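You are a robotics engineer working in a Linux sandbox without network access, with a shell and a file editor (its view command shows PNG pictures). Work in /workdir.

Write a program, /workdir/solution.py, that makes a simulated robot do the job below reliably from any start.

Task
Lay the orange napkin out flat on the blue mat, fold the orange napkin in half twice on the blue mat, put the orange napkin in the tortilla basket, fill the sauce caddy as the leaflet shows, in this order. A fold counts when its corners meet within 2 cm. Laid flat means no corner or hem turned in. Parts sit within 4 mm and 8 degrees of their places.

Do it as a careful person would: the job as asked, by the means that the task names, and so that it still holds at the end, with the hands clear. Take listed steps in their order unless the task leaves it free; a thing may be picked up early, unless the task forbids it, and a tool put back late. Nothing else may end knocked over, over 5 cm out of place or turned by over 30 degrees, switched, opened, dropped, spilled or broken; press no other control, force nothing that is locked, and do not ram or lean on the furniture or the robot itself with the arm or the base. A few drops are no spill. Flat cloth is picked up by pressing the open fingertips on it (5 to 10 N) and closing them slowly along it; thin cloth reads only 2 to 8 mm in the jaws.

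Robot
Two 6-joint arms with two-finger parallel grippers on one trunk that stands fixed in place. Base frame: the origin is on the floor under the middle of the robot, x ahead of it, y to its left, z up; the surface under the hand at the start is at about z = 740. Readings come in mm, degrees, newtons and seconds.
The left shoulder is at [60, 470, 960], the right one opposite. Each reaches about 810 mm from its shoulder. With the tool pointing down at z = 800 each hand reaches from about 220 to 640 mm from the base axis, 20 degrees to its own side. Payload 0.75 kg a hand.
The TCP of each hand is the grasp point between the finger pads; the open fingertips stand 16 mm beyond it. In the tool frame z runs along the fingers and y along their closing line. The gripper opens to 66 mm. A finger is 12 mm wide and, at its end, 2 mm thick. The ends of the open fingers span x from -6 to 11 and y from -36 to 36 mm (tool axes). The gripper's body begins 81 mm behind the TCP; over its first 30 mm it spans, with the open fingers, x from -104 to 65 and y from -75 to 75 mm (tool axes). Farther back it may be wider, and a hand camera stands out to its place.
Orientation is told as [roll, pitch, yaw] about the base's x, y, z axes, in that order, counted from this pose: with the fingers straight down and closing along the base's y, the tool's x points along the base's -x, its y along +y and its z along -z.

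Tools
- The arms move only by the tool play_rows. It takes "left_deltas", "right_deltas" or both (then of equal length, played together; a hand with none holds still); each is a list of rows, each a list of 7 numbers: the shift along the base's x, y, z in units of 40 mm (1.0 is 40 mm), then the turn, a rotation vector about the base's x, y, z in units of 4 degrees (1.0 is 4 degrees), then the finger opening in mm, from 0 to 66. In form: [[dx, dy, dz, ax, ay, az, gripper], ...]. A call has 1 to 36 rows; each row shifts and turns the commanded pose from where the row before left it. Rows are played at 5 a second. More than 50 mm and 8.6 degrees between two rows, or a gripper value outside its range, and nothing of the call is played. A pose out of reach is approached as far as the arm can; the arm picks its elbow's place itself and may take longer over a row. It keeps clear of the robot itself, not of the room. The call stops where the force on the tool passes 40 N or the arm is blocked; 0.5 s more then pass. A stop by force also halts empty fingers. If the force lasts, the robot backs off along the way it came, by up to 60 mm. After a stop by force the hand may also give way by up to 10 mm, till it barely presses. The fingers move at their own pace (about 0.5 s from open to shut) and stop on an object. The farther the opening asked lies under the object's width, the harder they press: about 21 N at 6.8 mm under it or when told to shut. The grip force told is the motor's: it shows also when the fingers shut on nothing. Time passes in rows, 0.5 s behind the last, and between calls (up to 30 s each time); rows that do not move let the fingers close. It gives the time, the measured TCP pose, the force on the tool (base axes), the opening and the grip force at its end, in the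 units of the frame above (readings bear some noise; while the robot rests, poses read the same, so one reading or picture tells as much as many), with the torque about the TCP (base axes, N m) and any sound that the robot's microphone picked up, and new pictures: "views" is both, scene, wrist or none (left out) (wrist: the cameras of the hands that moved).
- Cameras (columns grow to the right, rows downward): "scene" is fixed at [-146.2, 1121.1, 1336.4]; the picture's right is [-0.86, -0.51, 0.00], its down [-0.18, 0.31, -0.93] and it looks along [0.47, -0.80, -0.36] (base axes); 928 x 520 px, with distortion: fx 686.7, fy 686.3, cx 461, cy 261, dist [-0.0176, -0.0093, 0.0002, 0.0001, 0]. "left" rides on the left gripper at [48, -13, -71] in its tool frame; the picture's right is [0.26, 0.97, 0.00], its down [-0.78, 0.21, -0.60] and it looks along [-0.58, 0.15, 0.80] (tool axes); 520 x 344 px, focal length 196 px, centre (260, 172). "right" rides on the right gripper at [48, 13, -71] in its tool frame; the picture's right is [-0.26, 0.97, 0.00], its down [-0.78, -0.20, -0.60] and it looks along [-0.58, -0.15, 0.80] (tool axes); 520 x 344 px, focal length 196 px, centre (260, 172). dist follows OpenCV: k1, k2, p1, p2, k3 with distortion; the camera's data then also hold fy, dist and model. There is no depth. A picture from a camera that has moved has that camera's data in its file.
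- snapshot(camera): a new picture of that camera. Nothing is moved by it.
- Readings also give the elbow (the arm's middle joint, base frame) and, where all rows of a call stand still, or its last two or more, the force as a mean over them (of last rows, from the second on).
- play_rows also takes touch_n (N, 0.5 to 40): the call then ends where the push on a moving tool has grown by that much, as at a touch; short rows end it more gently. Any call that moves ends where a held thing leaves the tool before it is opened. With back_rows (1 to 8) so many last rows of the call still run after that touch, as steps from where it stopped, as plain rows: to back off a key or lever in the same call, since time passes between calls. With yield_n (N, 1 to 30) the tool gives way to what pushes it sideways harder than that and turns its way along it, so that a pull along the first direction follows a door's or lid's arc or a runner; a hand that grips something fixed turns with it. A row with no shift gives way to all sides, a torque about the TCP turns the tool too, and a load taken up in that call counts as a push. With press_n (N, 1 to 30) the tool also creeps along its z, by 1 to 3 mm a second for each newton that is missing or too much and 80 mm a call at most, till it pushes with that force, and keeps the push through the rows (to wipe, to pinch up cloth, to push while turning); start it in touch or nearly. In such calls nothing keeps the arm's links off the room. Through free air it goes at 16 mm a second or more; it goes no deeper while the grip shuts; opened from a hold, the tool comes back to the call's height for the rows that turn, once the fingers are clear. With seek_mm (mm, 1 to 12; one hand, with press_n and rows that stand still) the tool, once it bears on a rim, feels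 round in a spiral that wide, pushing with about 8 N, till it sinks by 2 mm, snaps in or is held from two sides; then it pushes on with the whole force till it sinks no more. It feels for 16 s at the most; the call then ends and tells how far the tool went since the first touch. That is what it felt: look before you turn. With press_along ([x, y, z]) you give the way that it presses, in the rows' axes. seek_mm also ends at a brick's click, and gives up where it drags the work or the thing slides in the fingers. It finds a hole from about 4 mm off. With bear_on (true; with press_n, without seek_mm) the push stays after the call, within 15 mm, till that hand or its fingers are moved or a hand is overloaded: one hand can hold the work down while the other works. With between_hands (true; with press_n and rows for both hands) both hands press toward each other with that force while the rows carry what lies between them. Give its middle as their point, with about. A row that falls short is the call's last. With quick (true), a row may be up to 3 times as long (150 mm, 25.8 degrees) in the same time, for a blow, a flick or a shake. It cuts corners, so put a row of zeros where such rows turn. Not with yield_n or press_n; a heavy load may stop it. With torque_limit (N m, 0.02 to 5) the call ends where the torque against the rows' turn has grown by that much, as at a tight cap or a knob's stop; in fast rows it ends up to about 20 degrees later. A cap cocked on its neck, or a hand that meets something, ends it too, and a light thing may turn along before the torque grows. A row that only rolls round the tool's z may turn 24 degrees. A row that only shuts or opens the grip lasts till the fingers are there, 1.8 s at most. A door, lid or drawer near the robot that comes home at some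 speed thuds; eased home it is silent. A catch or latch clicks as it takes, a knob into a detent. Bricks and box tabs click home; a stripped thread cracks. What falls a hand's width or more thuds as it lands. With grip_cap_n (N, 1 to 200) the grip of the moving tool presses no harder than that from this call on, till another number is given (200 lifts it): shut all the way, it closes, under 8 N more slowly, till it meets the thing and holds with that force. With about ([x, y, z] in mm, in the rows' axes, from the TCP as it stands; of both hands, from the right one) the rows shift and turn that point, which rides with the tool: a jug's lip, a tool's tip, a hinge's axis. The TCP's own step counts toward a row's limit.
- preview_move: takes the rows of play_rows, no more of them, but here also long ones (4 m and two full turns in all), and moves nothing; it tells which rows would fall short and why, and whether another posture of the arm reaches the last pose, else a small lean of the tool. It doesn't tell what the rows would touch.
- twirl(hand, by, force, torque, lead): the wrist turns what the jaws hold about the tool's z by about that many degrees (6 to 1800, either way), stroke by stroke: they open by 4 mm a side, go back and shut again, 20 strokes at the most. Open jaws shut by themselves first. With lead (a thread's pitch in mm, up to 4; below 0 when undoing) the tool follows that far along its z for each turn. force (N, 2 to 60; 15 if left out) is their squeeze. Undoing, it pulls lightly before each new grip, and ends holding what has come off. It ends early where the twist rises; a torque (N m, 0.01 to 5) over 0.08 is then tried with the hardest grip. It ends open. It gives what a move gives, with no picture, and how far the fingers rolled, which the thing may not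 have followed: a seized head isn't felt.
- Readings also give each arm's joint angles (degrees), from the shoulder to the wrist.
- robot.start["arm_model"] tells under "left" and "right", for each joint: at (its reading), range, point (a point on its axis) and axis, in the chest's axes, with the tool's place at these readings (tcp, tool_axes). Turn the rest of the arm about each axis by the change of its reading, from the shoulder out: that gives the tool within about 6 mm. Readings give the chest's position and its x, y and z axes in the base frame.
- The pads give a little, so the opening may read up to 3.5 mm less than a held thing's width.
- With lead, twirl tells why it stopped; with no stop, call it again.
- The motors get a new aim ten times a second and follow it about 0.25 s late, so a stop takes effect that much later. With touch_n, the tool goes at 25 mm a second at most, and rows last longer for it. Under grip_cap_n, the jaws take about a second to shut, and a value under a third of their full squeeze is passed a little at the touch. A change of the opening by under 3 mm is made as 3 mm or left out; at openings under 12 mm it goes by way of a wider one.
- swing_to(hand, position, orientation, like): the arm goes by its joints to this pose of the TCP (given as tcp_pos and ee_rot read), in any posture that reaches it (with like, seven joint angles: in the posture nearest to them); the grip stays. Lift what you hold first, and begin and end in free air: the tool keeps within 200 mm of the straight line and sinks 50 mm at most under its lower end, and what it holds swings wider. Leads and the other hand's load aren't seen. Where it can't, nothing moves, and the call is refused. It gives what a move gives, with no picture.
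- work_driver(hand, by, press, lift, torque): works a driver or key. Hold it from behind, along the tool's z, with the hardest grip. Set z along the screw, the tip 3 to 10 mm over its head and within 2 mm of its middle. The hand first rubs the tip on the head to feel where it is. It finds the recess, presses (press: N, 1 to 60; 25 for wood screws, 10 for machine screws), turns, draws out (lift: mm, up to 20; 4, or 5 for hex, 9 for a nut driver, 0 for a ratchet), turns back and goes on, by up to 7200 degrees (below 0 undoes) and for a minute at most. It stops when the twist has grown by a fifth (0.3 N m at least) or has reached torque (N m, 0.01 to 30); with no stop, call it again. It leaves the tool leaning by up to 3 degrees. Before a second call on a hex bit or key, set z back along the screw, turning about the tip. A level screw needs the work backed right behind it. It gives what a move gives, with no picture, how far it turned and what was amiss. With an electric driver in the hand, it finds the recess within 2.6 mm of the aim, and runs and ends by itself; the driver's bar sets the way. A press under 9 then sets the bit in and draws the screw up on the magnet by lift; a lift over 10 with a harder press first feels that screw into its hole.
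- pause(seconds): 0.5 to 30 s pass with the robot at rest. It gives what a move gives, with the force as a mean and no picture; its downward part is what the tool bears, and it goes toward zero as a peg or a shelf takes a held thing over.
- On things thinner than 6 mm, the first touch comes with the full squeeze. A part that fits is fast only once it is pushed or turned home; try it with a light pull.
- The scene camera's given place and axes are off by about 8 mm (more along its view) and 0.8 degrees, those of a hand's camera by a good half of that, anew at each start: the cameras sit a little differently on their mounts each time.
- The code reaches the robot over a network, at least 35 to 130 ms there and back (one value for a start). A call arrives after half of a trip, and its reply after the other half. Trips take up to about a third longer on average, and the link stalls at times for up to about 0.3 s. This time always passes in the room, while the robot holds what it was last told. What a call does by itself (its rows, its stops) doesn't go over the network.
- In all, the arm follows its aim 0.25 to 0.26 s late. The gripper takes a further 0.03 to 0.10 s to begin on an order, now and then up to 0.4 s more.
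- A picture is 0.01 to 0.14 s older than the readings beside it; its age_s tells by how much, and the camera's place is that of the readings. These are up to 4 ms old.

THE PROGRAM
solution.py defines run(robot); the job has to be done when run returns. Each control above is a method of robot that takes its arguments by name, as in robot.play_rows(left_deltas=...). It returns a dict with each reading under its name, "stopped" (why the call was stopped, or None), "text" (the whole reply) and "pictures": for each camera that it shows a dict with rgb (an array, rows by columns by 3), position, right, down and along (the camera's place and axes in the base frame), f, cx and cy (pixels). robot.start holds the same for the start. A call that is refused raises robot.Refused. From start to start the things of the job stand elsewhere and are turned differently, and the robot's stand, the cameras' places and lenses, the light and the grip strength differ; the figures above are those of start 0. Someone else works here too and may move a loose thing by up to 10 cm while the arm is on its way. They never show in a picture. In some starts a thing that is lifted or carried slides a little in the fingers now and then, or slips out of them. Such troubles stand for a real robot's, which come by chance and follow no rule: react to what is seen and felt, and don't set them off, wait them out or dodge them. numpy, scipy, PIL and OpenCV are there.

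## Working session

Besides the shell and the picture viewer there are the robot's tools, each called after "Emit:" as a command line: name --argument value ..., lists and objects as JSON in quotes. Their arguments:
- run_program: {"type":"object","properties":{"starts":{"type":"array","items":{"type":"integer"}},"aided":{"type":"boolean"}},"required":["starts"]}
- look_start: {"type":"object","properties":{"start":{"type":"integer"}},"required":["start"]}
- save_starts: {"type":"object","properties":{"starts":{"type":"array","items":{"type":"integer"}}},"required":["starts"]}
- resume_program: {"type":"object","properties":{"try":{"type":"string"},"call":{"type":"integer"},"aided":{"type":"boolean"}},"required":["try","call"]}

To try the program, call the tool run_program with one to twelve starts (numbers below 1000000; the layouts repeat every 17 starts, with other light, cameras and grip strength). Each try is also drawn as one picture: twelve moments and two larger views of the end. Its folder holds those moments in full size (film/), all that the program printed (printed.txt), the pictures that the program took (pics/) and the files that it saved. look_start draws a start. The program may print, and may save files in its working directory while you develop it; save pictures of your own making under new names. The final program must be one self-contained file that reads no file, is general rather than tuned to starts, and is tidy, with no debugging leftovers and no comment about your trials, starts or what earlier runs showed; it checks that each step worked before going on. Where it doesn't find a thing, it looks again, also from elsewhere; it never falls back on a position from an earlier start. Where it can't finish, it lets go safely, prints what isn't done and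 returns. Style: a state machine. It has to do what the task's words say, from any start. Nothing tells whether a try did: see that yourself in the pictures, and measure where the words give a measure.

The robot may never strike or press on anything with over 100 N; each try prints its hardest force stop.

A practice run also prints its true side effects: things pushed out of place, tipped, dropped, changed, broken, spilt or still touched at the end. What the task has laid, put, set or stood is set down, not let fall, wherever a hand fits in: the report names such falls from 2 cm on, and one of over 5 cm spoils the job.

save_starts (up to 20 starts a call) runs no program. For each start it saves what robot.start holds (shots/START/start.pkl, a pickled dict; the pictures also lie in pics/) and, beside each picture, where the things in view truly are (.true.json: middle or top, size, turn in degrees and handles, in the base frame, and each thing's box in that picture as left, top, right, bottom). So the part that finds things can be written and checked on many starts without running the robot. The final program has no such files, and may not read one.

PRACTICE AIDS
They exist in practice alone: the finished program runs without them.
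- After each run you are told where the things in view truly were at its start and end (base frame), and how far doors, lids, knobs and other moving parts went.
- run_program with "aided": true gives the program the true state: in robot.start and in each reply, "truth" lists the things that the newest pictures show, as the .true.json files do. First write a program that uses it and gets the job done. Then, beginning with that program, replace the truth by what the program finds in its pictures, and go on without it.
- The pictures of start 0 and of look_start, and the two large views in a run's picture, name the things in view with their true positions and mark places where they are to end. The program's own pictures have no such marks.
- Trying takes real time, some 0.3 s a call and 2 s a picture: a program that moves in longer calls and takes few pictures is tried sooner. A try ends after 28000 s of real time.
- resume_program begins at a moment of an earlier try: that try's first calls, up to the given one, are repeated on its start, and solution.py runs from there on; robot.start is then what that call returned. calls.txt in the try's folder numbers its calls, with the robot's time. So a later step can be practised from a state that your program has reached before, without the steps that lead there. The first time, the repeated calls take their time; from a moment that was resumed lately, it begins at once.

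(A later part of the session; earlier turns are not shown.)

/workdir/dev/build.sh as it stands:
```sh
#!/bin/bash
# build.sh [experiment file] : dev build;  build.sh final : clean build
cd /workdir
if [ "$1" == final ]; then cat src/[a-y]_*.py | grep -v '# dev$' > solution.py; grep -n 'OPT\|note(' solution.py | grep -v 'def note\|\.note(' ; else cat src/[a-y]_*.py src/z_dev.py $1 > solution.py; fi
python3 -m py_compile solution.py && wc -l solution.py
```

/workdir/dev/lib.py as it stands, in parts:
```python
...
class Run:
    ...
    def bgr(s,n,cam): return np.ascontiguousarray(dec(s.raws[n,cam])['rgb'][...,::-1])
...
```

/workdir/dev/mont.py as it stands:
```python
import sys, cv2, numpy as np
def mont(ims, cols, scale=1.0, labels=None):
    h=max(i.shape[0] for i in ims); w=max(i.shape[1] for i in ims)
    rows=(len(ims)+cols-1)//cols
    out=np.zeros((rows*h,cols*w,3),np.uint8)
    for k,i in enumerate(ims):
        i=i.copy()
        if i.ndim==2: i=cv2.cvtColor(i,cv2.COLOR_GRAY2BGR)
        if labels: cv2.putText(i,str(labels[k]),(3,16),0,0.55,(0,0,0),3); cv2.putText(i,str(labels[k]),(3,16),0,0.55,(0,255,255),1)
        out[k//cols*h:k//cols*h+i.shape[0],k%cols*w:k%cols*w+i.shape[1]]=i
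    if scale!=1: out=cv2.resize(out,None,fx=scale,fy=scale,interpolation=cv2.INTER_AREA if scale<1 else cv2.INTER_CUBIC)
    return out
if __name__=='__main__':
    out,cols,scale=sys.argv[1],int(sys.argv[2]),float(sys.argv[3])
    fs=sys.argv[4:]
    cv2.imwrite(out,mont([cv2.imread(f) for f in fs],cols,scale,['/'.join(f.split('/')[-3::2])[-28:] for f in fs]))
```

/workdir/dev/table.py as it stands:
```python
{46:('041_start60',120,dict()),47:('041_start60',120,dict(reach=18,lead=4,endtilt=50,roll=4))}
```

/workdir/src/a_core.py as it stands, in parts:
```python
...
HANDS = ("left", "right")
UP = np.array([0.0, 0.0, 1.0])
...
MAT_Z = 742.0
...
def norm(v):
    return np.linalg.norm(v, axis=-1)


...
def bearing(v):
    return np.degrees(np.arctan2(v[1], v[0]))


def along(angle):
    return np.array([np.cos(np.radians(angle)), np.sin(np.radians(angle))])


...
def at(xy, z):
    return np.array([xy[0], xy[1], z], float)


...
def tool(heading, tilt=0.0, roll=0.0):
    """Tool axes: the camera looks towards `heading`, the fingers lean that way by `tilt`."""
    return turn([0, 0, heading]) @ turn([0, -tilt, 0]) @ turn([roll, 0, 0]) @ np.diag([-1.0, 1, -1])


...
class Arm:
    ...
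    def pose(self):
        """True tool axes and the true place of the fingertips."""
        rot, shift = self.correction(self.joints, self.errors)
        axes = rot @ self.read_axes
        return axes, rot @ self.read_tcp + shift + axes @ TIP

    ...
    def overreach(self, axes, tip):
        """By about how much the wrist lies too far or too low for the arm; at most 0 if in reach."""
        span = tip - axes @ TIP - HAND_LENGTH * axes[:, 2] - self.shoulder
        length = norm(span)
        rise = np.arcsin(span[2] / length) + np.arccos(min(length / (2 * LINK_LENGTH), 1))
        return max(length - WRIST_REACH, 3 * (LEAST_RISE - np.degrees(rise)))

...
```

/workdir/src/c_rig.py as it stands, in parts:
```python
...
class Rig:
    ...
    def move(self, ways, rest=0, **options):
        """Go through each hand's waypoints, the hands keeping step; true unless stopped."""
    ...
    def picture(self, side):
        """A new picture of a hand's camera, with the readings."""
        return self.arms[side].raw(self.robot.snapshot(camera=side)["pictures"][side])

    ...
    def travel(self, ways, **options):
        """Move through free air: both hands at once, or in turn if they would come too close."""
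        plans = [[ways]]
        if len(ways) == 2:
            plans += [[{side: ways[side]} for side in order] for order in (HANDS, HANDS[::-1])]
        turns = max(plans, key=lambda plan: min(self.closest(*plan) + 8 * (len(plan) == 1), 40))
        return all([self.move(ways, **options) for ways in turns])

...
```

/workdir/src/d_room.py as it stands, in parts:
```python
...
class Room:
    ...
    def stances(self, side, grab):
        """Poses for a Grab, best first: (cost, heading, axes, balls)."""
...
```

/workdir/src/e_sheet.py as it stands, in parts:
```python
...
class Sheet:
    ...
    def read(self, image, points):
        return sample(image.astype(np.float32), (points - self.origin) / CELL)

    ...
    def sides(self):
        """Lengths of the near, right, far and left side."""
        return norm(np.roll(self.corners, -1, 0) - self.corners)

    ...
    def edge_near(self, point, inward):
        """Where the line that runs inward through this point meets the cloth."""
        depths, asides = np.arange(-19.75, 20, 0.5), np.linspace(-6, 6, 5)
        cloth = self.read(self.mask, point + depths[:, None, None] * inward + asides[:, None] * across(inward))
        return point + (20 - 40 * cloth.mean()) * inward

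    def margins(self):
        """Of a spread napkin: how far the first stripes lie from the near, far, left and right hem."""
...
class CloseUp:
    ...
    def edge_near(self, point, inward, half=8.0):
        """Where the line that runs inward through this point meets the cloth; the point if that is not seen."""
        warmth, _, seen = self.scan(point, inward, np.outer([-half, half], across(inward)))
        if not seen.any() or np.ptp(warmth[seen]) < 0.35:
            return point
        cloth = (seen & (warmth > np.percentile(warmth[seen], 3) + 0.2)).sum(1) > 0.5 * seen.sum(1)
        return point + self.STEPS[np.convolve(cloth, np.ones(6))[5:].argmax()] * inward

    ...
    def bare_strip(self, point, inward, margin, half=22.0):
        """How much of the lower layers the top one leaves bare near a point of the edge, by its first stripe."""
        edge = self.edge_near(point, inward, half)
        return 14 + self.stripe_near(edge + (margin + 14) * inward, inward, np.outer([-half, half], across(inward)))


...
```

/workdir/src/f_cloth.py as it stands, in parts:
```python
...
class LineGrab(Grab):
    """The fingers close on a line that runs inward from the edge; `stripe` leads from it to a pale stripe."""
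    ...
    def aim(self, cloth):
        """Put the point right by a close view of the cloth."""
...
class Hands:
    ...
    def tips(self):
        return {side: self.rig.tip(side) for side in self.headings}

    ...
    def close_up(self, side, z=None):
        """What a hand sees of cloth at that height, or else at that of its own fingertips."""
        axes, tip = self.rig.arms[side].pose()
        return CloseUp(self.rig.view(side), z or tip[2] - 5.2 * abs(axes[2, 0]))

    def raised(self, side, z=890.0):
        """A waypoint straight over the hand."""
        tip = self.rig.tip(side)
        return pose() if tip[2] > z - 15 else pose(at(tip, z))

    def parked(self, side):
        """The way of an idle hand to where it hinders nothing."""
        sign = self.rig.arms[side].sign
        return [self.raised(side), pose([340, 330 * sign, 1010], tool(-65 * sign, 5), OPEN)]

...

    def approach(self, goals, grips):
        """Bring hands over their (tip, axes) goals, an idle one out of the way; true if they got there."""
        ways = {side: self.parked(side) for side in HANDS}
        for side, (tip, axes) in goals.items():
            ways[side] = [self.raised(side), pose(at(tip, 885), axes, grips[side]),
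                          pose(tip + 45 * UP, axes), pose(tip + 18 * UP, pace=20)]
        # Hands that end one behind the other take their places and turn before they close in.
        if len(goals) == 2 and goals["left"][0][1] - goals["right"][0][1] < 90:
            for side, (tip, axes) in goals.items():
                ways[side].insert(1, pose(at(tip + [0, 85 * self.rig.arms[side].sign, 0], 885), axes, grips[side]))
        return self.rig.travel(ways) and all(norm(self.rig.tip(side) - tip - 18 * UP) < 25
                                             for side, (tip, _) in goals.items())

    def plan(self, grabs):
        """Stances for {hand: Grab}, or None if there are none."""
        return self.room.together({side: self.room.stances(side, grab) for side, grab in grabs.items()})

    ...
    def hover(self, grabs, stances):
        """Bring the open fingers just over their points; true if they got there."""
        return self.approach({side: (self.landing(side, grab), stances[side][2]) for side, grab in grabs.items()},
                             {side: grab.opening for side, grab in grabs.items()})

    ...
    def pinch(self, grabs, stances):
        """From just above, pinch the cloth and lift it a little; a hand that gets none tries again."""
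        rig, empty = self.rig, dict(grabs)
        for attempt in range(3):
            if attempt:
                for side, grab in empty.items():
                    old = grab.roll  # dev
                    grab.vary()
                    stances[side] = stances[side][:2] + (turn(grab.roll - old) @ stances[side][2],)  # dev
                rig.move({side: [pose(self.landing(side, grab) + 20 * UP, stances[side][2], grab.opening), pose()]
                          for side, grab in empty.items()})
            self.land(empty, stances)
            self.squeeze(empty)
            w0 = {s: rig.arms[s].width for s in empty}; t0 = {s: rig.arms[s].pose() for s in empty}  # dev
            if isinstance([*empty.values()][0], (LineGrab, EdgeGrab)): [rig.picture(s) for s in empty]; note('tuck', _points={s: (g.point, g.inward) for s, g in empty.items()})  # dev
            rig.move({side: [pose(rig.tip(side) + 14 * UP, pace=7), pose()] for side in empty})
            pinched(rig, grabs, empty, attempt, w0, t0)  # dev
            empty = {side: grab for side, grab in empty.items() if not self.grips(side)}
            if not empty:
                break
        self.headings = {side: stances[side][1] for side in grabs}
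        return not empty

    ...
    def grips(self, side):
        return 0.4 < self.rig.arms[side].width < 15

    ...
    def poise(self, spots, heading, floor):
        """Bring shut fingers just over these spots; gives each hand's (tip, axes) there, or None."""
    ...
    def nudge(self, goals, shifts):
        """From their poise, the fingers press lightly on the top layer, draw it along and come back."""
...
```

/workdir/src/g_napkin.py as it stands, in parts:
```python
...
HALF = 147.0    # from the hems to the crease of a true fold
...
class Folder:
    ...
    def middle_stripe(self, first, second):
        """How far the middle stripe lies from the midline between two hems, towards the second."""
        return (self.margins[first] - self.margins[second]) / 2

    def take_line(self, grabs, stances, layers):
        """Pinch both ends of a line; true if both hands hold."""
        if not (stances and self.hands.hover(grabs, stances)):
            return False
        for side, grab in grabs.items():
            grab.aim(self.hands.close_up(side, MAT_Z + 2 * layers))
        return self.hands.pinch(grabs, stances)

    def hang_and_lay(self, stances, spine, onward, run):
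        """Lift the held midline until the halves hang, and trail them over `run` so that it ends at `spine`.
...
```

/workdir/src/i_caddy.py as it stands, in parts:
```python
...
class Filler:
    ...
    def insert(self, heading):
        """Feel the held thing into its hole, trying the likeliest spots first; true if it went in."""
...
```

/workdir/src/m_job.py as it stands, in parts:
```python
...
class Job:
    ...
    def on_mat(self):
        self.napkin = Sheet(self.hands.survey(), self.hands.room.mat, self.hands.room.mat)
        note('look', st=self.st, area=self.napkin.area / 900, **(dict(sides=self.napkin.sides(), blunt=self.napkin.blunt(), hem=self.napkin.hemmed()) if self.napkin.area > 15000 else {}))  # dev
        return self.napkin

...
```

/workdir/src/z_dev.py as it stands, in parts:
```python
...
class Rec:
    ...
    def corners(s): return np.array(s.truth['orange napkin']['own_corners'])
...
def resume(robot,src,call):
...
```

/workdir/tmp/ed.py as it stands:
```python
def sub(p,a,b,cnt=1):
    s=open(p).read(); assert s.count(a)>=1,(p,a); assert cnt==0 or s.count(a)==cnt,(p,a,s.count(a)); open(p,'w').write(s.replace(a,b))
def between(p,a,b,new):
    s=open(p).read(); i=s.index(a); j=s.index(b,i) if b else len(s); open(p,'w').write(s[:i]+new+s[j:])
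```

```bash
cd /workdir; cat src/a_core.py | sed -n 1,328p
```

```text
"""Spread and fold the napkin, lay it in the basket, then fill the sauce caddy.

Lengths are in mm and angles in degrees. All poses are true poses in the base
frame: each arm first calibrates itself on the mat and on its own fingers.
"""
import functools
import itertools
import re

import cv2
import numpy as np
from scipy.ndimage import (gaussian_filter, gaussian_filter1d, map_coordinates, maximum_filter,
                           maximum_filter1d, median_filter)
from scipy.optimize import least_squares

HANDS = ("left", "right")
UP = np.array([0.0, 0.0, 1.0])
TABLE_Z = 740.0
MAT_Z = 742.0
MAT_HALF = np.array([190.0, 200.0])
OPEN = 66.0
TIP = np.array([3.5, 0.0, 16.0])    # middle between the fingertips, tool frame
WRIST_REACH = 592.0                 # from the shoulder to the wrist, with a margin
HAND_LENGTH = 200.0                 # from the wrist to the TCP
LEAST_RISE = 12.5                   # of the upper arm over the level
LINK_LENGTH = 305.0                 # upper arm and forearm

# Balls (x, y, z in the tool frame, radius) that cover the hand's body and one shut finger.
BODY = np.array([[-3, y, -96, 21] for y in np.linspace(-56, 56, 6)]
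                + [[x, y, z, radius] for y in (-12, 12) for x, z, radius in
                   ((48, -78, 17), (25, -88, 13), (-38, -122, 20), (-64, -116, 22), (-88, -104, 21))]
                + [[0, 0, -130, 38], [0, 0, -168, 42]])
FINGER = np.array([[3, 2, 11, 5], [3, 4, -3, 8], [2, 7, -19, 13], [12, 11, -44, 15], [-12, 11, -44, 15],
                   [-2, 20, -70, 22]])

# Outline of the two open fingers in the left camera's view (tool frame):
# inner edge, tip, outer edge. The right camera sees its mirror image.
FINGERS = np.array([
    [[-14.6, -35.3, -46.7], [-1.4, -32.9, 16.1], [9.0, -32.9, 16.1], [21.2, -50.8, -36.7]],
    [[-14.8, 33.1, -46.7], [-1.4, 32.9, 16.0], [8.8, 32.9, 16.1], [18.0, 43.6, -22.0]]])


class Trouble(Exception):
    """The job cannot go on."""


# ---------------------------------------------------------------- geometry

def unit(v):
    return np.asarray(v, float) / (np.linalg.norm(v) + 1e-9)


def norm(v):
    return np.linalg.norm(v, axis=-1)


def wrap(angle, period=360.0):
    return (angle + period / 2) % period - period / 2


def bearing(v):
    return np.degrees(np.arctan2(v[1], v[0]))


def along(angle):
    return np.array([np.cos(np.radians(angle)), np.sin(np.radians(angle))])


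def across(v):
    """The plane vector turned by a quarter turn to the left."""
    return np.array([-v[1], v[0]])


def at(xy, z):
    return np.array([xy[0], xy[1], z], float)


def turn(rotvec):
    return cv2.Rodrigues(np.radians(np.asarray(rotvec, float)))[0]


def turn_of(matrix):
    return np.degrees(cv2.Rodrigues(np.asarray(matrix, float))[0].ravel())


def turn2(angle):
    return turn([0, 0, angle])[:2, :2]


def tool(heading, tilt=0.0, roll=0.0):
    """Tool axes: the camera looks towards `heading`, the fingers lean that way by `tilt`."""
    return turn([0, 0, heading]) @ turn([0, -tilt, 0]) @ turn([roll, 0, 0]) @ np.diag([-1.0, 1, -1])


def sample(image, pixels):
    return map_coordinates(image, [pixels[..., 1], pixels[..., 0]], order=1, mode="nearest")


class View:
    """A picture with the pose of its camera."""

    def __init__(self, picture, axes, position):
        self.rgb, self.axes, self.position = picture["rgb"], axes, position
        self.focal = picture["f"]
        self.centre = np.array([picture["cx"], picture["cy"]]) - 0.5
        self.fingers = []

    def free(self):
        """The part of the picture that the fingers do not hide."""
        free = np.ones(self.rgb.shape[:2], np.uint8)
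        for root, inner, outer, back in self.fingers:
            outline = [inner + 6 * (root - inner), inner, outer, outer + 9 * (back - outer)]
            cv2.fillPoly(free, [np.int32(outline)], 0)
        return cv2.erode(free, np.ones((7, 7)))

    def project(self, points):
        local = (np.asarray(points) - self.position) @ self.axes
        return local[..., :2] / np.maximum(local[..., 2:], 1.0) * self.focal + self.centre

    def rays(self, pixels):
        flat = (np.asarray(pixels, float) - self.centre) / self.focal
        return np.concatenate([flat, np.ones(flat.shape[:-1] + (1,))], -1) @ self.axes.T

    def on_plane(self, pixels, z):
        rays = self.rays(pixels)
        depth = (z - self.position[2]) / np.minimum(rays[..., 2:], -0.02)
        return self.position[:2] + depth * rays[..., :2]

    def shows(self, pixels, margin=0):
        size = np.array(self.rgb.shape[1::-1])
        return np.all((pixels >= margin) & (pixels <= size - 1 - margin), axis=-1)

    def sees(self, pixels):
        return self.shows(pixels, 1) & (sample(self.free, pixels) > 0)


# ---------------------------------------------------------------- one arm

class Arm:
    """Kinematics of one arm, and the errors that lie between its readings and the truth."""

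    JOINTS = [0, 1, 3, 4, 5, 6]
    # Spread of: six joint offsets, base shift, camera turn and camera shift on the hand.
    SPREAD = np.array([1.3, 0.6, 0.6, 3, 2, 3] + [5.0] * 3 + [0.45] * 3 + [4.5] * 3)
    # How far friction holds each joint back, and how far it sags under the wrist and the tool.
    PLAY = np.array([0.28, -0.12, 0.4, 0.07, 0.07, 0.29])
    SAG = np.array([[0, 0.49, 1.14, 0, 0, 0], [0, 1.0, -0.28, 1.95, 1.39, 0]])

    def __init__(self, side, start):
        model = start["arm_model"][side]
        chest = np.array(start["chest position"])
        self.side = side
        self.sign = 1 if side == "left" else -1
        self.zero = np.array(model["at"])[self.JOINTS]
        self.limits = np.array(model["range"])[self.JOINTS]
        self.joint_axes = [unit(a) for a in np.array(model["axis"])[self.JOINTS]]
        self.joint_points = np.array(model["point"])[self.JOINTS] + chest
        self.shoulder = self.joint_points[1]
        u, _, v = np.linalg.svd(np.array(model["tool_axes"]).T)
        self.zero_pose = u @ v, np.array(model["tcp"]) + chest
        self.roll_sign = np.sign(self.joint_axes[5] @ self.zero_pose[0][:, 2])
        self.errors = np.zeros(15)
        self.grip = OPEN
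        self.note(start)
        self.ways = np.zeros(6)                 # the way that each joint last turned
        self.lead = self.needed_lead(self.joints)    # from the tool to its command

    def note(self, reply):
        roll, pitch, yaw = reply[self.side + "_ee_rot"]
        self.read_axes = tool(yaw, -pitch, roll)
        self.read_tcp = np.array(reply[self.side + "_tcp_pos"])
        self.joints = np.array(reply[self.side + "_joint angles"])[self.JOINTS]
        self.width = reply[self.side + "_gripper_width"]
        self.force = np.array(reply[self.side + "_force"])

    def forward(self, joints):
        """Tool axes, TCP and Jacobian."""
        rot, shift, axes, points = np.eye(3), np.zeros(3), [], []
        for axis, point, angle in zip(self.joint_axes, self.joint_points, joints - self.zero):
            axes.append(rot @ axis)
            points.append(rot @ point + shift)
            step = turn(axes[-1] * angle)
            rot, shift = step @ rot, step @ (shift - points[-1]) + points[-1]
        tcp = rot @ self.zero_pose[1] + shift
        jacobian = np.vstack([np.transpose(axes), np.radians(np.cross(axes, tcp - points).T)])
        return rot @ self.zero_pose[0], tcp, jacobian

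    def solve(self, axes, tcp, joints):
        """Joint angles for a pose, going on from the given ones."""
        for _ in range(25):
            now_axes, now_tcp, jacobian = self.forward(joints)
            miss = np.r_[turn_of(axes @ now_axes.T), tcp - now_tcp]
            if norm(miss) < 0.05:
                break
            joints = joints + self.joint_step(jacobian, miss)
            joints[2] = max(joints[2], 12)
        return joints

    @staticmethod
    def joint_step(jacobian, motion):
        step = np.linalg.solve(jacobian.T @ jacobian + 0.003 * np.eye(6), jacobian.T @ motion)
        return step * min(1.0, 20 / (np.abs(step).max() + 1e-9))

    def needed_lead(self, joints):
        """The turn and shift by which the command must lead the tool against sag and friction."""
        axes, _, jacobian = self.forward(joints)
        hand = np.radians(np.cross(jacobian[:3].T, HAND_LENGTH * axes[:, 2])[:, 2])
        levers = np.array([jacobian[5] - hand, jacobian[5]]) / 10
        play = self.PLAY + [0, abs(levers[0, 1]), 0, 0, 0, 0]
        return jacobian @ ((self.SAG * levers).sum(0) + self.ways * play)

    def leading(self, rows, press):
        """The rows to command so that the soft arm follows the given ones."""
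        joints, led = self.joints, []
        strain = (self.lead - self.needed_lead(joints)) * bool(press)
        for row in rows:
            motion = np.r_[4 * np.array(row[3:6]), 40 * np.array(row[:3])]
            step = self.joint_step(self.forward(joints)[2], motion)
            joints = joints + step
            joints[2] = max(joints[2], 12)
            self.ways = np.clip(self.ways + 14 * step * (np.abs(step) > 0.02), -1, 1)
            self.lead[:3] = turn(motion[:3]) @ self.lead[:3]
            extra = self.needed_lead(joints) + strain - self.lead
            for share in (1, 0.5, 0.25, 0):
                whole = motion + share * extra
                if norm(whole[:3]) < 8.55 and norm(whole[3:]) < 49.8:
                    break
            self.lead = self.lead + share * extra
            led.append([*whole[3:] / 40, *whole[:3] / 4, row[6]])
        return np.array(led)

    def follow(self, reply, rows, press):
        """Take in the reply to these rows; a press leaves the command behind and below the tool."""
        axes, tcp = self.read_axes, self.read_tcp
        self.note(reply)
        self.grip = float(rows[-1][6])
        if "now the measured one" in reply["text"]:
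            self.lead = np.zeros(6)
        elif press:
            asked = np.sum(rows, 0)
            self.lead[:3] += 4 * asked[3:6] - turn_of(self.read_axes @ axes.T)
            self.lead[3:5] += 40 * asked[:2] - (self.read_tcp - tcp)[:2]
            reach = norm((self.read_tcp - self.shoulder)[:2]) / 1000
            self.lead[5] = self.needed_lead(self.joints)[5] - 4.5 * reach ** 2 * (press + 1.5)
        else:
            self.lead = self.needed_lead(self.joints)

    def correction(self, joints, errors):
        """The rigid motion that takes the hand as it is read to the hand as it is."""
        read_axes, read_tcp, _ = self.forward(joints)
        axes, tcp, _ = self.forward(joints + errors[:6])
        rot = axes @ read_axes.T
        return rot, tcp + errors[6:9] - rot @ read_tcp

    def pose(self):
        """True tool axes and the true place of the fingertips."""
        rot, shift = self.correction(self.joints, self.errors)
        axes = rot @ self.read_axes
        return axes, rot @ self.read_tcp + shift + axes @ TIP

    def reading_for(self, axes, tip, joints):
        """The axes, TCP and joint angles that are read when the fingertips truly stand so."""
        offsets = self.errors[:6]
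        joints = self.solve(axes, tip - axes @ TIP - self.errors[6:9], joints + offsets) - offsets
        if abs(wrap(joints[3])) > 130:
            joints[3:] = joints[3] + 180, -joints[4], joints[5] + 180
        joints[3], joints[5] = wrap(joints[3]), np.clip(wrap(joints[5]), -166, 166)
        return self.forward(joints)[:2] + (joints,)

    def overreach(self, axes, tip):
        """By about how much the wrist lies too far or too low for the arm; at most 0 if in reach."""
        span = tip - axes @ TIP - HAND_LENGTH * axes[:, 2] - self.shoulder
        length = norm(span)
        rise = np.arcsin(span[2] / length) + np.arccos(min(length / (2 * LINK_LENGTH), 1))
        return max(length - WRIST_REACH, 3 * (LEAST_RISE - np.degrees(rise)))

    def outward(self, point):
        return bearing(np.asarray(point)[:2] - self.shoulder[:2])

    def leaned(self, tip, axes, least=0.0):
        """These tool axes, leaning away from the shoulder as far as it takes to reach the point."""
        sideways = at(-across(along(self.outward(tip))), 0)
        best = np.inf, axes
        for lean in np.arange(least, 70, 1.5):
            leaning = turn(lean * sideways) @ axes
            beyond = self.overreach(leaning, tip)
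            if beyond <= 0:
                return leaning
            best = min(best, (beyond + lean / 20, leaning), key=lambda entry: entry[0])
        return best[1]

    def balls(self, axes, tip, opening=OPEN):
        """Centres and radii of balls that cover the hand and the forearm."""
        hand = np.vstack([BODY, FINGER + [0, opening / 2, 0, 0],
                          FINGER * [1, -1, 1, 1] - [0, opening / 2, 0, 0]])
        tcp = tip - axes @ TIP
        wrist = tcp - HAND_LENGTH * axes[:, 2]
        span = wrist - self.shoulder
        rise = np.sqrt(max(LINK_LENGTH ** 2 - span @ span / 4, 0))
        elbow = wrist - span / 2 + rise * unit(np.cross(np.cross(span, UP), span))
        forearm = np.linspace(wrist, elbow, 8)
        return np.vstack([tcp + hand[:, :3] @ axes.T, forearm]), np.r_[hand[:, 3], [40.0] * 8]

    def raw(self, picture):
        """A picture of this hand's camera together with the arm's readings."""
        return dict(picture, joints=self.joints, tool=self.read_axes, tcp=self.read_tcp,
                    width=self.width)

    def mounted(self, raw, errors):
        """The view in the tool frame."""
        axes = raw["tool"].T @ np.column_stack([raw["right"], raw["down"], raw["along"]])
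        position = raw["tool"].T @ (raw["position"] - raw["tcp"])
        return View(raw, turn(errors[9:12]) @ axes, position + errors[12:15])

    def view(self, raw, errors=None):
        """The view in the base frame."""
        errors = self.errors if errors is None else errors
        local = self.mounted(raw, errors)
        rot, shift = self.correction(raw["joints"], errors)
        position = rot @ (raw["tcp"] + raw["tool"] @ local.position) + shift
        view = View(raw, rot @ raw["tool"] @ local.axes, position)
        view.fingers = local.project(self.fingers(raw["width"]))
        return view

    def fingers(self, opening=OPEN):
        inward = np.array([[[0, 1, 0]], [[0, -1, 0]]]) * (OPEN - opening) / 2
        return (FINGERS + inward) * [1, self.sign, 1]
```

```bash
cd /workdir; wc -l tmp/trials.txt; cat dev/g1.py; cat dev/g2.py; for r in 015 016 017 019 020 021 022 023; do echo $r $(ls -d runs/$r*); cut -c1-200 runs/$r*/printed.txt | head -8; done
```

```text
17 tmp/trials.txt
# two-layer pinch trials at both near corners of a halved napkin
BASE=28
TABLE=eval(open('/workdir/dev/table.py').read())
def pairs_at(c,halved):
    out={}
    for side,k in zip(HANDS,halved.corners[:2]):
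        i=np.argsort(norm(c[:,:2]-k))[:2]; out[side]=i[np.argsort(c[i,2])]
    return out
def make(side,halved,v):
    away,rightward=halved.axes; sign=1 if side=='left' else -1; corner=halved.corners[HANDS.index(side)]; inw=sign*rightward
    d,reach,roll,mode,off=v[:5]; un=v[5] if len(v)>5 else 0.
    edge,inward={'s':(corner+off*away,inw),'n':(corner+off*inw,away),'d':(corner,unit(inw+away))}[d[0]]
    g=Grab.at_edge(edge,inward,reach,mode,roll); g.unroll=un
    if d.endswith('N'): g.point=g.point+28*inward; g.roll=g.roll*0
    return g
def trial(job,halved,F,vl,vr,P):
    rig,hands=job.rig,job.hands; OPT['press']=F
    grabs={s:make(s,halved,v) for s,v in zip(HANDS,(vl,vr)) if v}; st=hands.plan(grabs)
    if not st: print('no stance'); return
    def goal(s): return at(grabs[s].point-CREEP*along(rig.arms[s].outward(grabs[s].point)),MAT_Z),st[s][2]
    c0=REC.corners()
    hands.approach({s:goal(s) for s in grabs},{s:grabs[s].opening for s in grabs})
    rig.move({s:pose(goal(s)[0]+5*UP,goal(s)[1],pace=7) for s in grabs})
    hands.squeeze(grabs); t0={s:rig.arms[s].pose() for s in grabs}; w0={s:rig.arms[s].width for s in grabs}
    rig.play(dict.fromkeys(grabs,np.zeros((1,7))),views='wrist'); c1=REC.corners(); n1=REC.n
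    rig.move({s:[pose(rig.tip(s)+14*UP,pace=7),pose(rig.tip(s)+55*UP+at(halved.axes[1],0)*22*rig.arms[s].sign,pace=14)] for s in grabs},rest=1,views='wrist'); c2=REC.corners()
    for s,v in zip(HANDS,(vl,vr)):
        if not v: continue
        i=P[s]; tip=rig.tip(s); y=t0[s][0][:,1]*np.sign(t0[s][0][:2,1]@grabs[s].inward); A=np.array([at(halved.axes[0],0),at(halved.axes[1]*rig.arms[s].sign,0),UP])
        f=lambda x:str(np.round(A@x).astype(int).tolist()).replace(' ','')
        ok=''.join('+' if c2[j,2]>762 else '-' for j in i)
        line='%s %s F%g %s rl%.0f w%.1f/%.1f was%s low%s top%s'%(ok,s[0],F,str(v).replace(' ','').replace("'",''),np.degrees(np.arcsin(y[2])),OPT['first'][s][0],rig.arms[s].width,f(c0[i[1]]-c0[i[0]]),f(c2[i[0]]-tip),f(c2[i[1]]-tip))
        print(line); print(REC.run,n1,line,file=open('/workdir/tmp/trials.txt','a'))
    hands.headings={s:st[s][1] for s in grabs}; return t0
def run(robot):
    num=int(re.search(r'/(\d+)_start',os.getcwd()).group(1)); src,call,*rounds=TABLE[num]
    job,_=resume(robot,src,call); globals()['JOB']=job; job.st='x'; halved=job.napkin; rig=job.rig
    for k,(F,vl,vr) in enumerate(rounds):
        if k: halved=job.on_mat()
        else: rig.picture('left')
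        if k==0: P=pairs_at(REC.corners(),halved)
        t0=trial(job,halved,F,vl,vr,P)
        if t0 and k+1<len(rounds):
            rig.move({s:pose(at(t0[s][1],MAT_Z+24),pace=14) for s in t0}); job.hands.release(55)
# second-fold trials
TABLE=eval(open('/workdir/dev/table.py').read())
def fold2(job,halved,d='s',reach=44,roll=3,F=9,off=16,back=3,H=26,endroll=0,op=55,slow=0,fwd=0,side_shift=0):
    rig,hands=job.rig,job.hands; OPT['press']=F; (away,rightward),(left,right)=halved.axes,halved.corners[:2]
    c=REC.corners(); o=np.lexsort((c[:,2],c[:,1]>c[:,1].mean()))
    edge,inward={'s':(left+off*away,rightward),'d':(left,unit(rightward+away))}[d]
    grab=Grab.at_edge(edge,inward,reach,1,roll); st=job.folder.pinch({'left':grab})
    if not st: print('no pinch'); return
    start,middle,heading=rig.tip('left')[:2],(left+right)/2,st['left'][1]; length=norm(start-middle); a0=bearing([-(start-middle)@rightward,(start-middle)@away])
    def swing(angle,radius,height,yaw):
        level=np.sqrt(radius**2-height**2)*along(angle)
        return pose(at(middle+level@[-rightward,away],MAT_Z+height),tool(heading+yaw),pace=22)
    yaws={'s':(25,55,40,20,0),'d':(0,0,-30,-60,-90)}[d]
    rig.move({'left':[swing(a0+3,length-5,18,0),swing(a0+8,length-12,32,0)]},views='wrist'); c1=REC.corners(); held=c1[o[2:]]-rig.tip('left')
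    mirror=lambda v:v-2*(v@rightward)*rightward
    inw=mirror(inward); end=right+mirror(start-left)+back*inw+fwd*away
    ax=turn(endroll*at(across(inw),0)*-1)@tool(heading+yaws[4])
    way=[swing(45,.92*length,52,yaws[0]),swing(92,.98*length,48,yaws[1]),swing(122,length,42,yaws[2]),swing(165-a0,length,max(35,H),yaws[3]),pose(at(end,MAT_Z+H),ax,pace=15)]
    rig.move({'left':way}); rig.settle({'left':way[-1][:2]},tries=1); tip=rig.tip('left'); rig.picture('left'); c2=REC.corners()
    if slow: rig.move({'left':[pose(grip=g) for g in np.linspace(8,op,slow)]},views='wrist')
    else: rig.move({'left':[pose(grip=op),pose(),pose()]},views='wrist')
    c3=REC.corners(); rig.move({'left':[pose(tip+45*UP,pace=15),pose(tip+90*UP,pace=25)]},views='wrist'); hands.headings={}; c4=REC.corners()
    sh=job.on_mat(); A=np.array([at(away,0),at(rightward,0),UP]); f=lambda x:str(np.round(x@A.T).astype(int).tolist()).replace(' ','')
    D=norm(c4[:,None]-c4); line='%s held%s w%.1f tip%s open%s end(C,A,B)%s Dmoved%s max%.0f sides%s'%(str(TABLE[REC.run][2]).replace(' ','').replace("'",''),f(held),OPT['first']['left'][0],f(tip-c4[o[0]]),f(c3[o[2:]]-c4[o[0]]),f(c4[o[1:]]-c4[o[0]]),f(c4[o[0]]-c[o[0]]),D.max(),sh.sides().round())
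    print(line); print(REC.run,line,file=open('/workdir/tmp/trials.txt','a'))
def run(robot):
    num=int(re.search(r'/(\d+)_start',os.getcwd()).group(1)); src,call,k=TABLE[num]
    job,_=resume(robot,src,call); globals()['JOB']=job; job.st='x'; job.rig.picture('left')
    fold2(job,job.napkin,**k)
015 runs/015_start8
{'roll': 20, 'z1': 751, 'press': 1, 'w': 44, 'd': 14, 'f': 6, 'u': 0.5, 'z2': 754, 'pick': 'spine'}
down [[300, 140, 760], [289, 138, 743], [291, -150, 751], [310, -146, 752]] pairs [19.0, 20.0, 285.0, 286.0, 288.0, 290.0] 0.49
swept [[294, 141, 745], [289, 139, 743], [286, -154, 742], [305, -147, 756]] pairs [6.0, 25.0, 287.0, 288.0, 293.0, 295.0] 0.49
{'left': array([-5.8,  6.7, -1.1]), 'right': array([-5.7, -9.5, -1.7])}
dragged [[292, 138, 746], [289, 138, 743], [284, -154, 749], [305, -147, 756]] pairs [4.0, 23.0, 285.0, 286.0, 292.0, 292.0] 0.49
end1 [[290, 138, 744], [289, 138, 743], [284, -154, 748], [303, -147, 758]] pairs [1.0, 23.0, 286.0, 286.0, 292.0, 292.0] 0.49
pinched2 [[286, 125, 743], [289, 138, 743], [289, -157, 746], [308, -158, 757]] pairs [13.0, 22.0, 282.0, 284.0, 295.0, 297.0] 0.46
w 2.2
016 runs/016_start8
{'roll': 0, 'z1': 751, 'press': 3, 'w': 32, 'd': 9, 'f': 9, 'u': 0.5, 'z2': 758, 'pick': 'corner'}
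down [[302, 140, 762], [288, 138, 743], [292, -152, 751], [308, -145, 751]] pairs [17.0, 24.0, 284.0, 285.0, 290.0, 292.0] 0.48
swept [[275, 141, 743], [288, 138, 743], [289, -154, 748], [281, -147, 757]] pairs [13.0, 14.0, 285.0, 288.0, 292.0, 295.0] 0.5
{'left': array([ 1. ,  5.3, -1.2]), 'right': array([ 2.8, -6.8, -1.8])}
dragged [[275, 140, 743], [288, 138, 743], [289, -155, 747], [281, -147, 757]] pairs [13.0, 15.0, 285.0, 287.0, 293.0, 295.0] 0.5
end1 [[273, 139, 743], [288, 138, 743], [289, -155, 747], [279, -147, 757]] pairs [15.0, 16.0, 285.0, 286.0, 293.0, 294.0] 0.5
pinched2 [[273, 137, 743], [288, 138, 743], [302, -156, 752], [285, -153, 761]] pairs [15.0, 19.0, 291.0, 292.0, 294.0, 295.0] 0.49
w 2.2
017 runs/017_start8
{'roll': 20, 'z1': 749, 'press': 0, 'w': 40, 'd': 11, 'f': 7, 'u': 0.33, 'z2': 751, 'pick': 'spine2'}
down [[298, 139, 762], [288, 138, 743], [293, -151, 751], [309, -146, 750]] pairs [17.0, 21.0, 285.0, 285.0, 289.0, 290.0] 0.48
swept [[293, 140, 745], [288, 138, 743], [289, -153, 748], [304, -148, 756]] pairs [6.0, 18.0, 287.0, 288.0, 291.0, 293.0] 0.49
{'left': array([-1. , 11.2, -1.6]), 'right': array([ 3.1, -8.4, -0.6])}
dragged [[298, 142, 746], [288, 138, 743], [291, -153, 751], [322, -127, 754]] pairs [11.0, 41.0, 267.0, 270.0, 291.0, 295.0] 0.49
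end1 [[293, 138, 745], [288, 138, 743], [290, -153, 750], [302, -151, 757]] pairs [5.0, 14.0, 289.0, 290.0, 291.0, 291.0] 0.49
pinched2 [[287, 130, 744], [288, 138, 743], [292, -136, 750], [323, -141, 762]] pairs [8.0, 34.0, 266.0, 274.0, 274.0, 282.0] 0.47
w 2.6
019 runs/019_start8
Traceback (most recent call last):
  File "solution.py", line 1338, in run
    sh=look(N); NL,NR,FR,FL=flat=sh.corners
       ^^^^
020 runs/020_start8
021 runs/021_start8
022 runs/022_start8
023 runs/023_start8
```

```bash
cd /workdir; cut -c1-200 tmp/trials.txt | head -4; for r in 028 029 030; do cut -c1-200 runs/$r*/printed.txt; done; grep -n "def at_edge" -A14 old27/*.py old37/*.py 2>/dev/null | cut -c1-190 | head -40; ls runs/031_start*/pics | head -40; cat start0/pics/000_scene.true.json 2>/dev/null | head -c 600
```

```text
28 8 ++ l F11 (s,44,3,1,16) rl3 w6.2/2.7 was[5,5,2] low[-20,0,0] top[-19,-1,4]
28 8 -+ r F11 (s,30,4,0,16) rl4 w1.6/1.6 was[2,2,16] low[-18,-27,-58] top[-12,0,9]
29 7 -+ l F11 (s,30,4,0,16) rl4 w7.3/1.4 was[5,5,2] low[-21,-29,-59] top[-15,0,12]
29 7 ++ r F11 (s,44,3,1,16) rl3 w2.2/2.2 was[2,2,16] low[-9,-1,5] top[-8,1,27]
++ l F11 (s,44,3,1,16) rl3 w6.2/2.7 was[5,5,2] low[-20,0,0] top[-19,-1,4]
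-+ r F11 (s,30,4,0,16) rl4 w1.6/1.6 was[2,2,16] low[-18,-27,-58] top[-12,0,9]
-+ l F11 (s,30,4,0,16) rl4 w7.3/1.4 was[5,5,2] low[-21,-29,-59] top[-15,0,12]
++ r F11 (s,44,3,1,16) rl3 w2.2/2.2 was[2,2,16] low[-9,-1,5] top[-8,1,27]
++ l F11 (d,44,3,1,0) rl3 w2.4/2.4 was[5,5,2] low[-5,-3,1] top[-3,-5,5]
++ r F11 (n,44,3,1,16) rl3 w4.6/2.7 was[2,2,16] low[-8,-12,-2] top[-9,-8,14]
old27/f_cloth.py:20:    def at_edge(cls, edge, inward, reach, still=True, roll=4.0):
old27/f_cloth.py-21-        """One finger beside the cloth pushes its edge up against the other, `reach` inside it.
old27/f_cloth.py-22-
old27/f_cloth.py-23-        The outer finger is rolled lower; with `still`, the inner one does not drag the cloth.
old27/f_cloth.py-24-        """
old27/f_cloth.py-25-        reach, still, roll, unroll = vary(reach, still, roll)  # dev
old27/f_cloth.py-26-        opening = reach + 11
old27/f_cloth.py-27-        grab = cls(edge + (reach - opening / 2) * inward, inward, opening, bearing(inward) + 90, 8.0)
old27/f_cloth.py-28-        grab.roll, grab.by_edge, grab.still = roll * at(-across(inward), 0), True, still
old27/f_cloth.py-29-        grab.unroll = unroll  # dev
old27/f_cloth.py-30-        return grab
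old27/f_cloth.py-31-
old27/f_cloth.py-32-    def widen(self):
old27/f_cloth.py-33-        self.point, self.opening = self.point + 3 * self.inward, min(self.opening + 9, OPEN)
old27/f_cloth.py-34-
--
old37/f_cloth.py:19:    def at_edge(cls, edge, inward, reach, still=False, roll=5.0):
old37/f_cloth.py-20-        """One finger beside the cloth pushes its edge up against the other, `reach` inside it.
old37/f_cloth.py-21-
old37/f_cloth.py-22-        The outer finger is rolled lower. With `still`, the inner one stays where it is;
old37/f_cloth.py-23-        else the hand rolls level as it closes.
old37/f_cloth.py-24-        """
old37/f_cloth.py-25-        opening = reach + 11
old37/f_cloth.py-26-        grab = cls(edge + (reach - opening / 2) * inward, inward, opening, bearing(inward) + 90, 8.0)
old37/f_cloth.py-27-        grab.roll, grab.by_edge, grab.still = roll * at(-across(inward), 0), True, still
old37/f_cloth.py-28-        return grab
old37/f_cloth.py-29-
old37/f_cloth.py-30-    @classmethod
old37/f_cloth.py-31-    def on_line(cls, edge, inward, onward, inset):
old37/f_cloth.py-32-        """The fingers close on a line that runs inward from the edge; `onward` leads across it."""
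old37/f_cloth.py-33-        grab = cls(edge + inset * inward, inward, 44, strict=6.0)
125_right.json
125_right.png
126_left.json
126_left.png
135_left.json
135_left.png
139_left.json
139_left.png
140_left.json
140_left.png
141_left.json
141_left.png
143_left.json
143_left.png
144_right.json
144_right.png
```

```bash
cd /workdir; python3 - <<'E'
exec(open('dev/lib.py').read())
for r in ['031*','032*']:
    R=Run(r); print(r,sorted(R.raws)); 
R=Run('043_start77'); 
for n,name,k,r in R.L:
    for t in r.get('truth') or []:
        if 'napkin' in t['name']: last=t
print(last)
E
```

```text
031* [(0, 'right'), (1, 'left'), (9, 'left'), (12, 'left'), (13, 'left'), (14, 'left'), (16, 'left'), (17, 'right')]
032* [(0, 'right'), (1, 'left'), (6, 'left'), (8, 'left'), (9, 'left'), (10, 'left'), (12, 'left'), (13, 'right')]
{'name': 'orange napkin', 'centre': [390.0, -51.0, 746.0], 'corners': [[322.0, 23.0, 753.0], [313.0, -123.0, 749.0], [461.0, -128.0, 746.0], [468.0, 14.0, 748.0]], 'top_z': 763.0, 'own_corners': [[317.0, -99.0, 744.0], [322.0, -118.0, 752.0], [313.0, -123.0, 749.0], [319.0, -118.0, 749.0]], 'lies_open': 0.26}
```

```bash
cd /workdir; python3 - <<'E'
exec(open('dev/lib.py').read())
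ims=[]
for r,ns in [('031*',[9,12,13,14,16]),('032*',[6,8,9,10,12])]:
    R=Run(r)
    for n in ns: ims.append(cv2.resize(R.bgr(n,'left')[60:330,100:420],None,fx=1.15,fy=1.15))
cv2.imwrite('tmp/a.png',np.vstack([np.hstack(ims[:5]),np.hstack(ims[5:])]))
E
```

```text
(no output)
```

View /workdir/tmp/a.png

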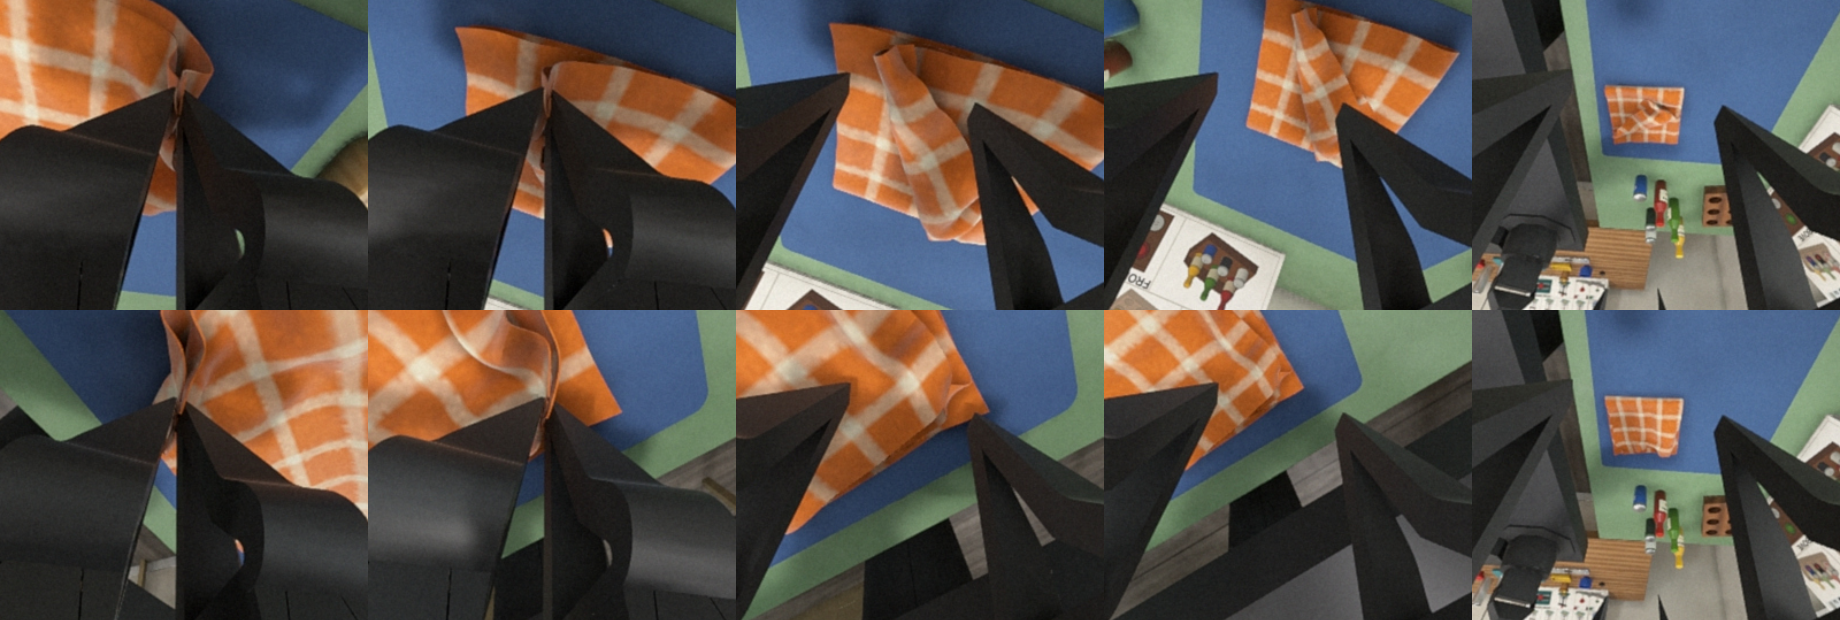

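```bash
cd /workdir; mkdir -p old47 && cp src/*.py old47/; cat > tmp/e1.py <<'E'
exec(open('tmp/ed.py').read())
p='src/f_cloth.py'
between(p,'''    def approach(self, goals, grips):''','''    def plan(self, grabs):''','''    def approach(self, goals, grips):
        """Bring hands over their (tip, axes) goals, an idle one out of the way; true if they got there."""
        ways = {side: self.parked(side) for side in HANDS if side not in self.headings}
        ends = {**self.tips(), **{side: tip for side, (tip, _) in goals.items()}}
        for side, (tip, axes) in goals.items():
            ways[side] = [self.raised(side), pose(at(tip, 885), axes, grips[side]),
                          pose(tip + 45 * UP, axes), pose(tip + 18 * UP, pace=20)]
            # Hands that end one behind the other take their places and turn before they close in.
            if len(ends) == 2 and ends["left"][1] - ends["right"][1] < 90:
                ways[side].insert(1, pose(at(tip + [0, 85 * self.rig.arms[side].sign, 0], 885), axes, grips[side]))
        return self.rig.travel(ways) and all(norm(self.rig.tip(side) - tip - 18 * UP) < 25
                                             for side, (tip, _) in goals.items())

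''')
sub(p,'''        self.headings = {side: stances[side][1] for side in grabs}
        return not empty''','''        self.headings.update({side: stances[side][1] for side in grabs})
        return not empty''')
E
python3 tmp/e1.py; cat tmp/ed.py; cat > dev/g8.py <<'E'
# second fold: the left hand first, leaning over the cloth
TABLE=eval(open('/workdir/dev/table.py').read())
f=lambda x:str(np.round(x).astype(int).tolist()).replace(' ','')
def mend(self,halved,want,depth):
    hands,(away,rightward),corners=self.hands,halved.axes,halved.corners
    hems={side:halved.edge_near(corners[:2].mean(0)+aside*rightward,away) for side,aside in zip(HANDS,(-85,85))}
    goals=hands.poise({side:hem+depth*away for side,hem in hems.items()},bearing(away),MAT_Z+4)
    hands.nudge(goals,{side:want*away-arm.sign*rightward for side,arm in self.rig.arms.items()})
def fold2(job,halved,lam=18,c=1.5,rin=13,op=43,want=9.5,depth=95,back=27):
    globals()['WRIST_REACH']=600.
    rig,hands,F=job.rig,job.hands,job.folder; away,rightward=halved.axes; b=bearing(away)
    c0=REC.corners(); o=np.lexsort((c0[:,2],c0[:,1]>c0[:,1].mean()))
    if want: mend(F,halved,want,depth)
    hem=halved.edge_near(halved.corners[:2].mean(0),away); stripe=F.middle_stripe('left','right')*rightward; crease=halved.edge_near(hem+HALF*away,-away)
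    G={'left':LineGrab(hem,away,c+5.2*np.cos(np.radians(lam)),stripe),'right':LineGrab(crease,-away,rin,stripe,False)}; G['left'].opening=op
    st={'left':(0,b,tool(b,-lam))}
    hands.hover({'left':G['left']},st); v=hands.close_up('left',MAT_Z+2.5); s=v.bare_strip(hem,away,F.margins['near']); c1=REC.corners()
    G['left'].aim(v); hands.pinch({'left':G['left']},st); rig.picture('left'); W=[rig.arms['left'].width]; c2=REC.corners()
    tilt=min(range(0,20,2),key=lambda t:max(rig.arms['right'].overreach(tool(b,t),at(G['right'].point,MAT_Z)),0))
    st={'left':(0,b,tool(b,back+tilt)),'right':(0,b,tool(b,tilt))}
    rig.move({'left':pose(at(G['left'].point,MAT_Z+12),st['left'][2])},views='wrist'); W+=[rig.arms['left'].width]
    F.take_line({'right':G['right']},st,2); W+=[rig.arms['right'].width]
    rig.move({s:pose(at(t,MAT_Z+34),pace=10) for s,t in hands.tips().items()},rest=1,views='both')
    F.hang_and_lay(st,F.home+[-4,56],along(90),182)
    sh=job.on_mat(); c4=REC.corners(); D=norm(c4[:,None]-c4)
    line='%s strip%.1f true%s W%s pinch(Rb,Rt,Lb,Lt)%s end%s max%.0f sides%s'%(str(TABLE[REC.run]).replace(' ','').replace("'",''),s,f(c1[o[[1,3]]]-c1[o[[0,2]]]),W,f((c2-c1)[o]),f(c4[o]-at(c4[o[2]],742)),D.max(),sh.sides().round())
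    print(line); print(REC.run,line,file=open('/workdir/tmp/trials.txt','a'))
def run(robot):
    num=int(re.search(r'/(\d+)_start',os.getcwd()).group(1)); src,call,k=TABLE[num]
    job,_=resume(robot,src,call); globals()['JOB']=job; job.st='x'
    try: fold2(job,job.on_mat(),**k)
    except Exception: print(traceback.format_exc()[-700:])
E
echo "{48:('041_start60',120,dict())}" > dev/table.py; dev/build.sh dev/g8.py
```

```text
def sub(p,a,b,cnt=1):
    s=open(p).read(); assert s.count(a)>=1,(p,a); assert cnt==0 or s.count(a)==cnt,(p,a,s.count(a)); open(p,'w').write(s.replace(a,b))
def between(p,a,b,new):
    s=open(p).read(); i=s.index(a); j=s.index(b,i) if b else len(s); open(p,'w').write(s[:i]+new+s[j:])
2695 solution.py
```

Emit:
resume_program --try "041_start60" --call 120 --aided true

```text
start 60: the program ran to its end; ended at 276 s after 47 calls; force stops 0; side effects: none; picture: runs/048_start60/film.png
truly, at the start (base frame, mm): orange napkin middle [587.0, 296.0, 753.0], its own corners [[525.0, 366.0, 755.0], [542.0, 254.0, 742.0], [633.0, 287.0, 770.0], [664.0, 394.0, 741.0]], 32% lying open; blue mat top [435.0, -25.0, 742.0], turned -90.0 degrees; tortilla basket top [365.0, 345.0, 745.0], turned -99.0 degrees; sauce caddy middle [468.0, -459.0, 770.0], turned -111.0 degrees; red sauce bottle middle [327.0, -444.0, 801.0], turned -94.0 degrees; green sauce bottle middle [504.0, -286.0, 801.0], turned -124.0 degrees; yellow sauce bottle middle [268.0, -276.0, 801.0], turned -46.0 degrees; salt shaker middle [249.0, -380.0, 774.0], turned -177.0 degrees; pepper shaker middle [261.0, -466.0, 774.0], turned 154.0 degrees; chili shaker middle [319.0, -373.0, 774.0], turned -65.0 degrees; tortilla basket middle [365.0, 345.0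, 757.0], turned -99.0 degrees
truly, at the end (base frame, mm): orange napkin middle [413.0, -56.0, 753.0], its own corners [[439.0, -97.0, 743.0], [408.0, -120.0, 743.0], [321.0, -121.0, 743.0], [314.0, -72.0, 743.0]], 31% lying open; blue mat top [435.0, -25.0, 742.0], turned -90.0 degrees; tortilla basket top [365.0, 345.0, 745.0], turned -99.0 degrees; sauce caddy middle [468.0, -459.0, 770.0], turned -111.0 degrees; red sauce bottle middle [327.0, -444.0, 801.0], turned -94.0 degrees; green sauce bottle middle [504.0, -286.0, 801.0], turned -124.0 degrees; yellow sauce bottle middle [268.0, -276.0, 801.0], turned -46.0 degrees; salt shaker middle [249.0, -380.0, 774.0], turned -177.0 degrees; pepper shaker middle [261.0, -466.0, 774.0], turned 154.0 degrees; chili shaker middle [319.0, -373.0, 774.0], turned -65.0 degrees; tortilla basket middle [365.0, 345.0, 757.0], turned -99.0 degrees
(041_start60,120,{}) strip8.5 true[[5,5,2],[8,-1,6]] W[2.2, 2.2, 1.6] pinch(Rb,Rt,Lb,Lt)[[0,1,0],[-9,10,-1],[1,-1,1],[-17,-30,-6]] end[[-31,-23,1],[-118,-24,1],[0,0,1],[-125,25,1]] max127 sides[150. 182. 158. 160.]
```

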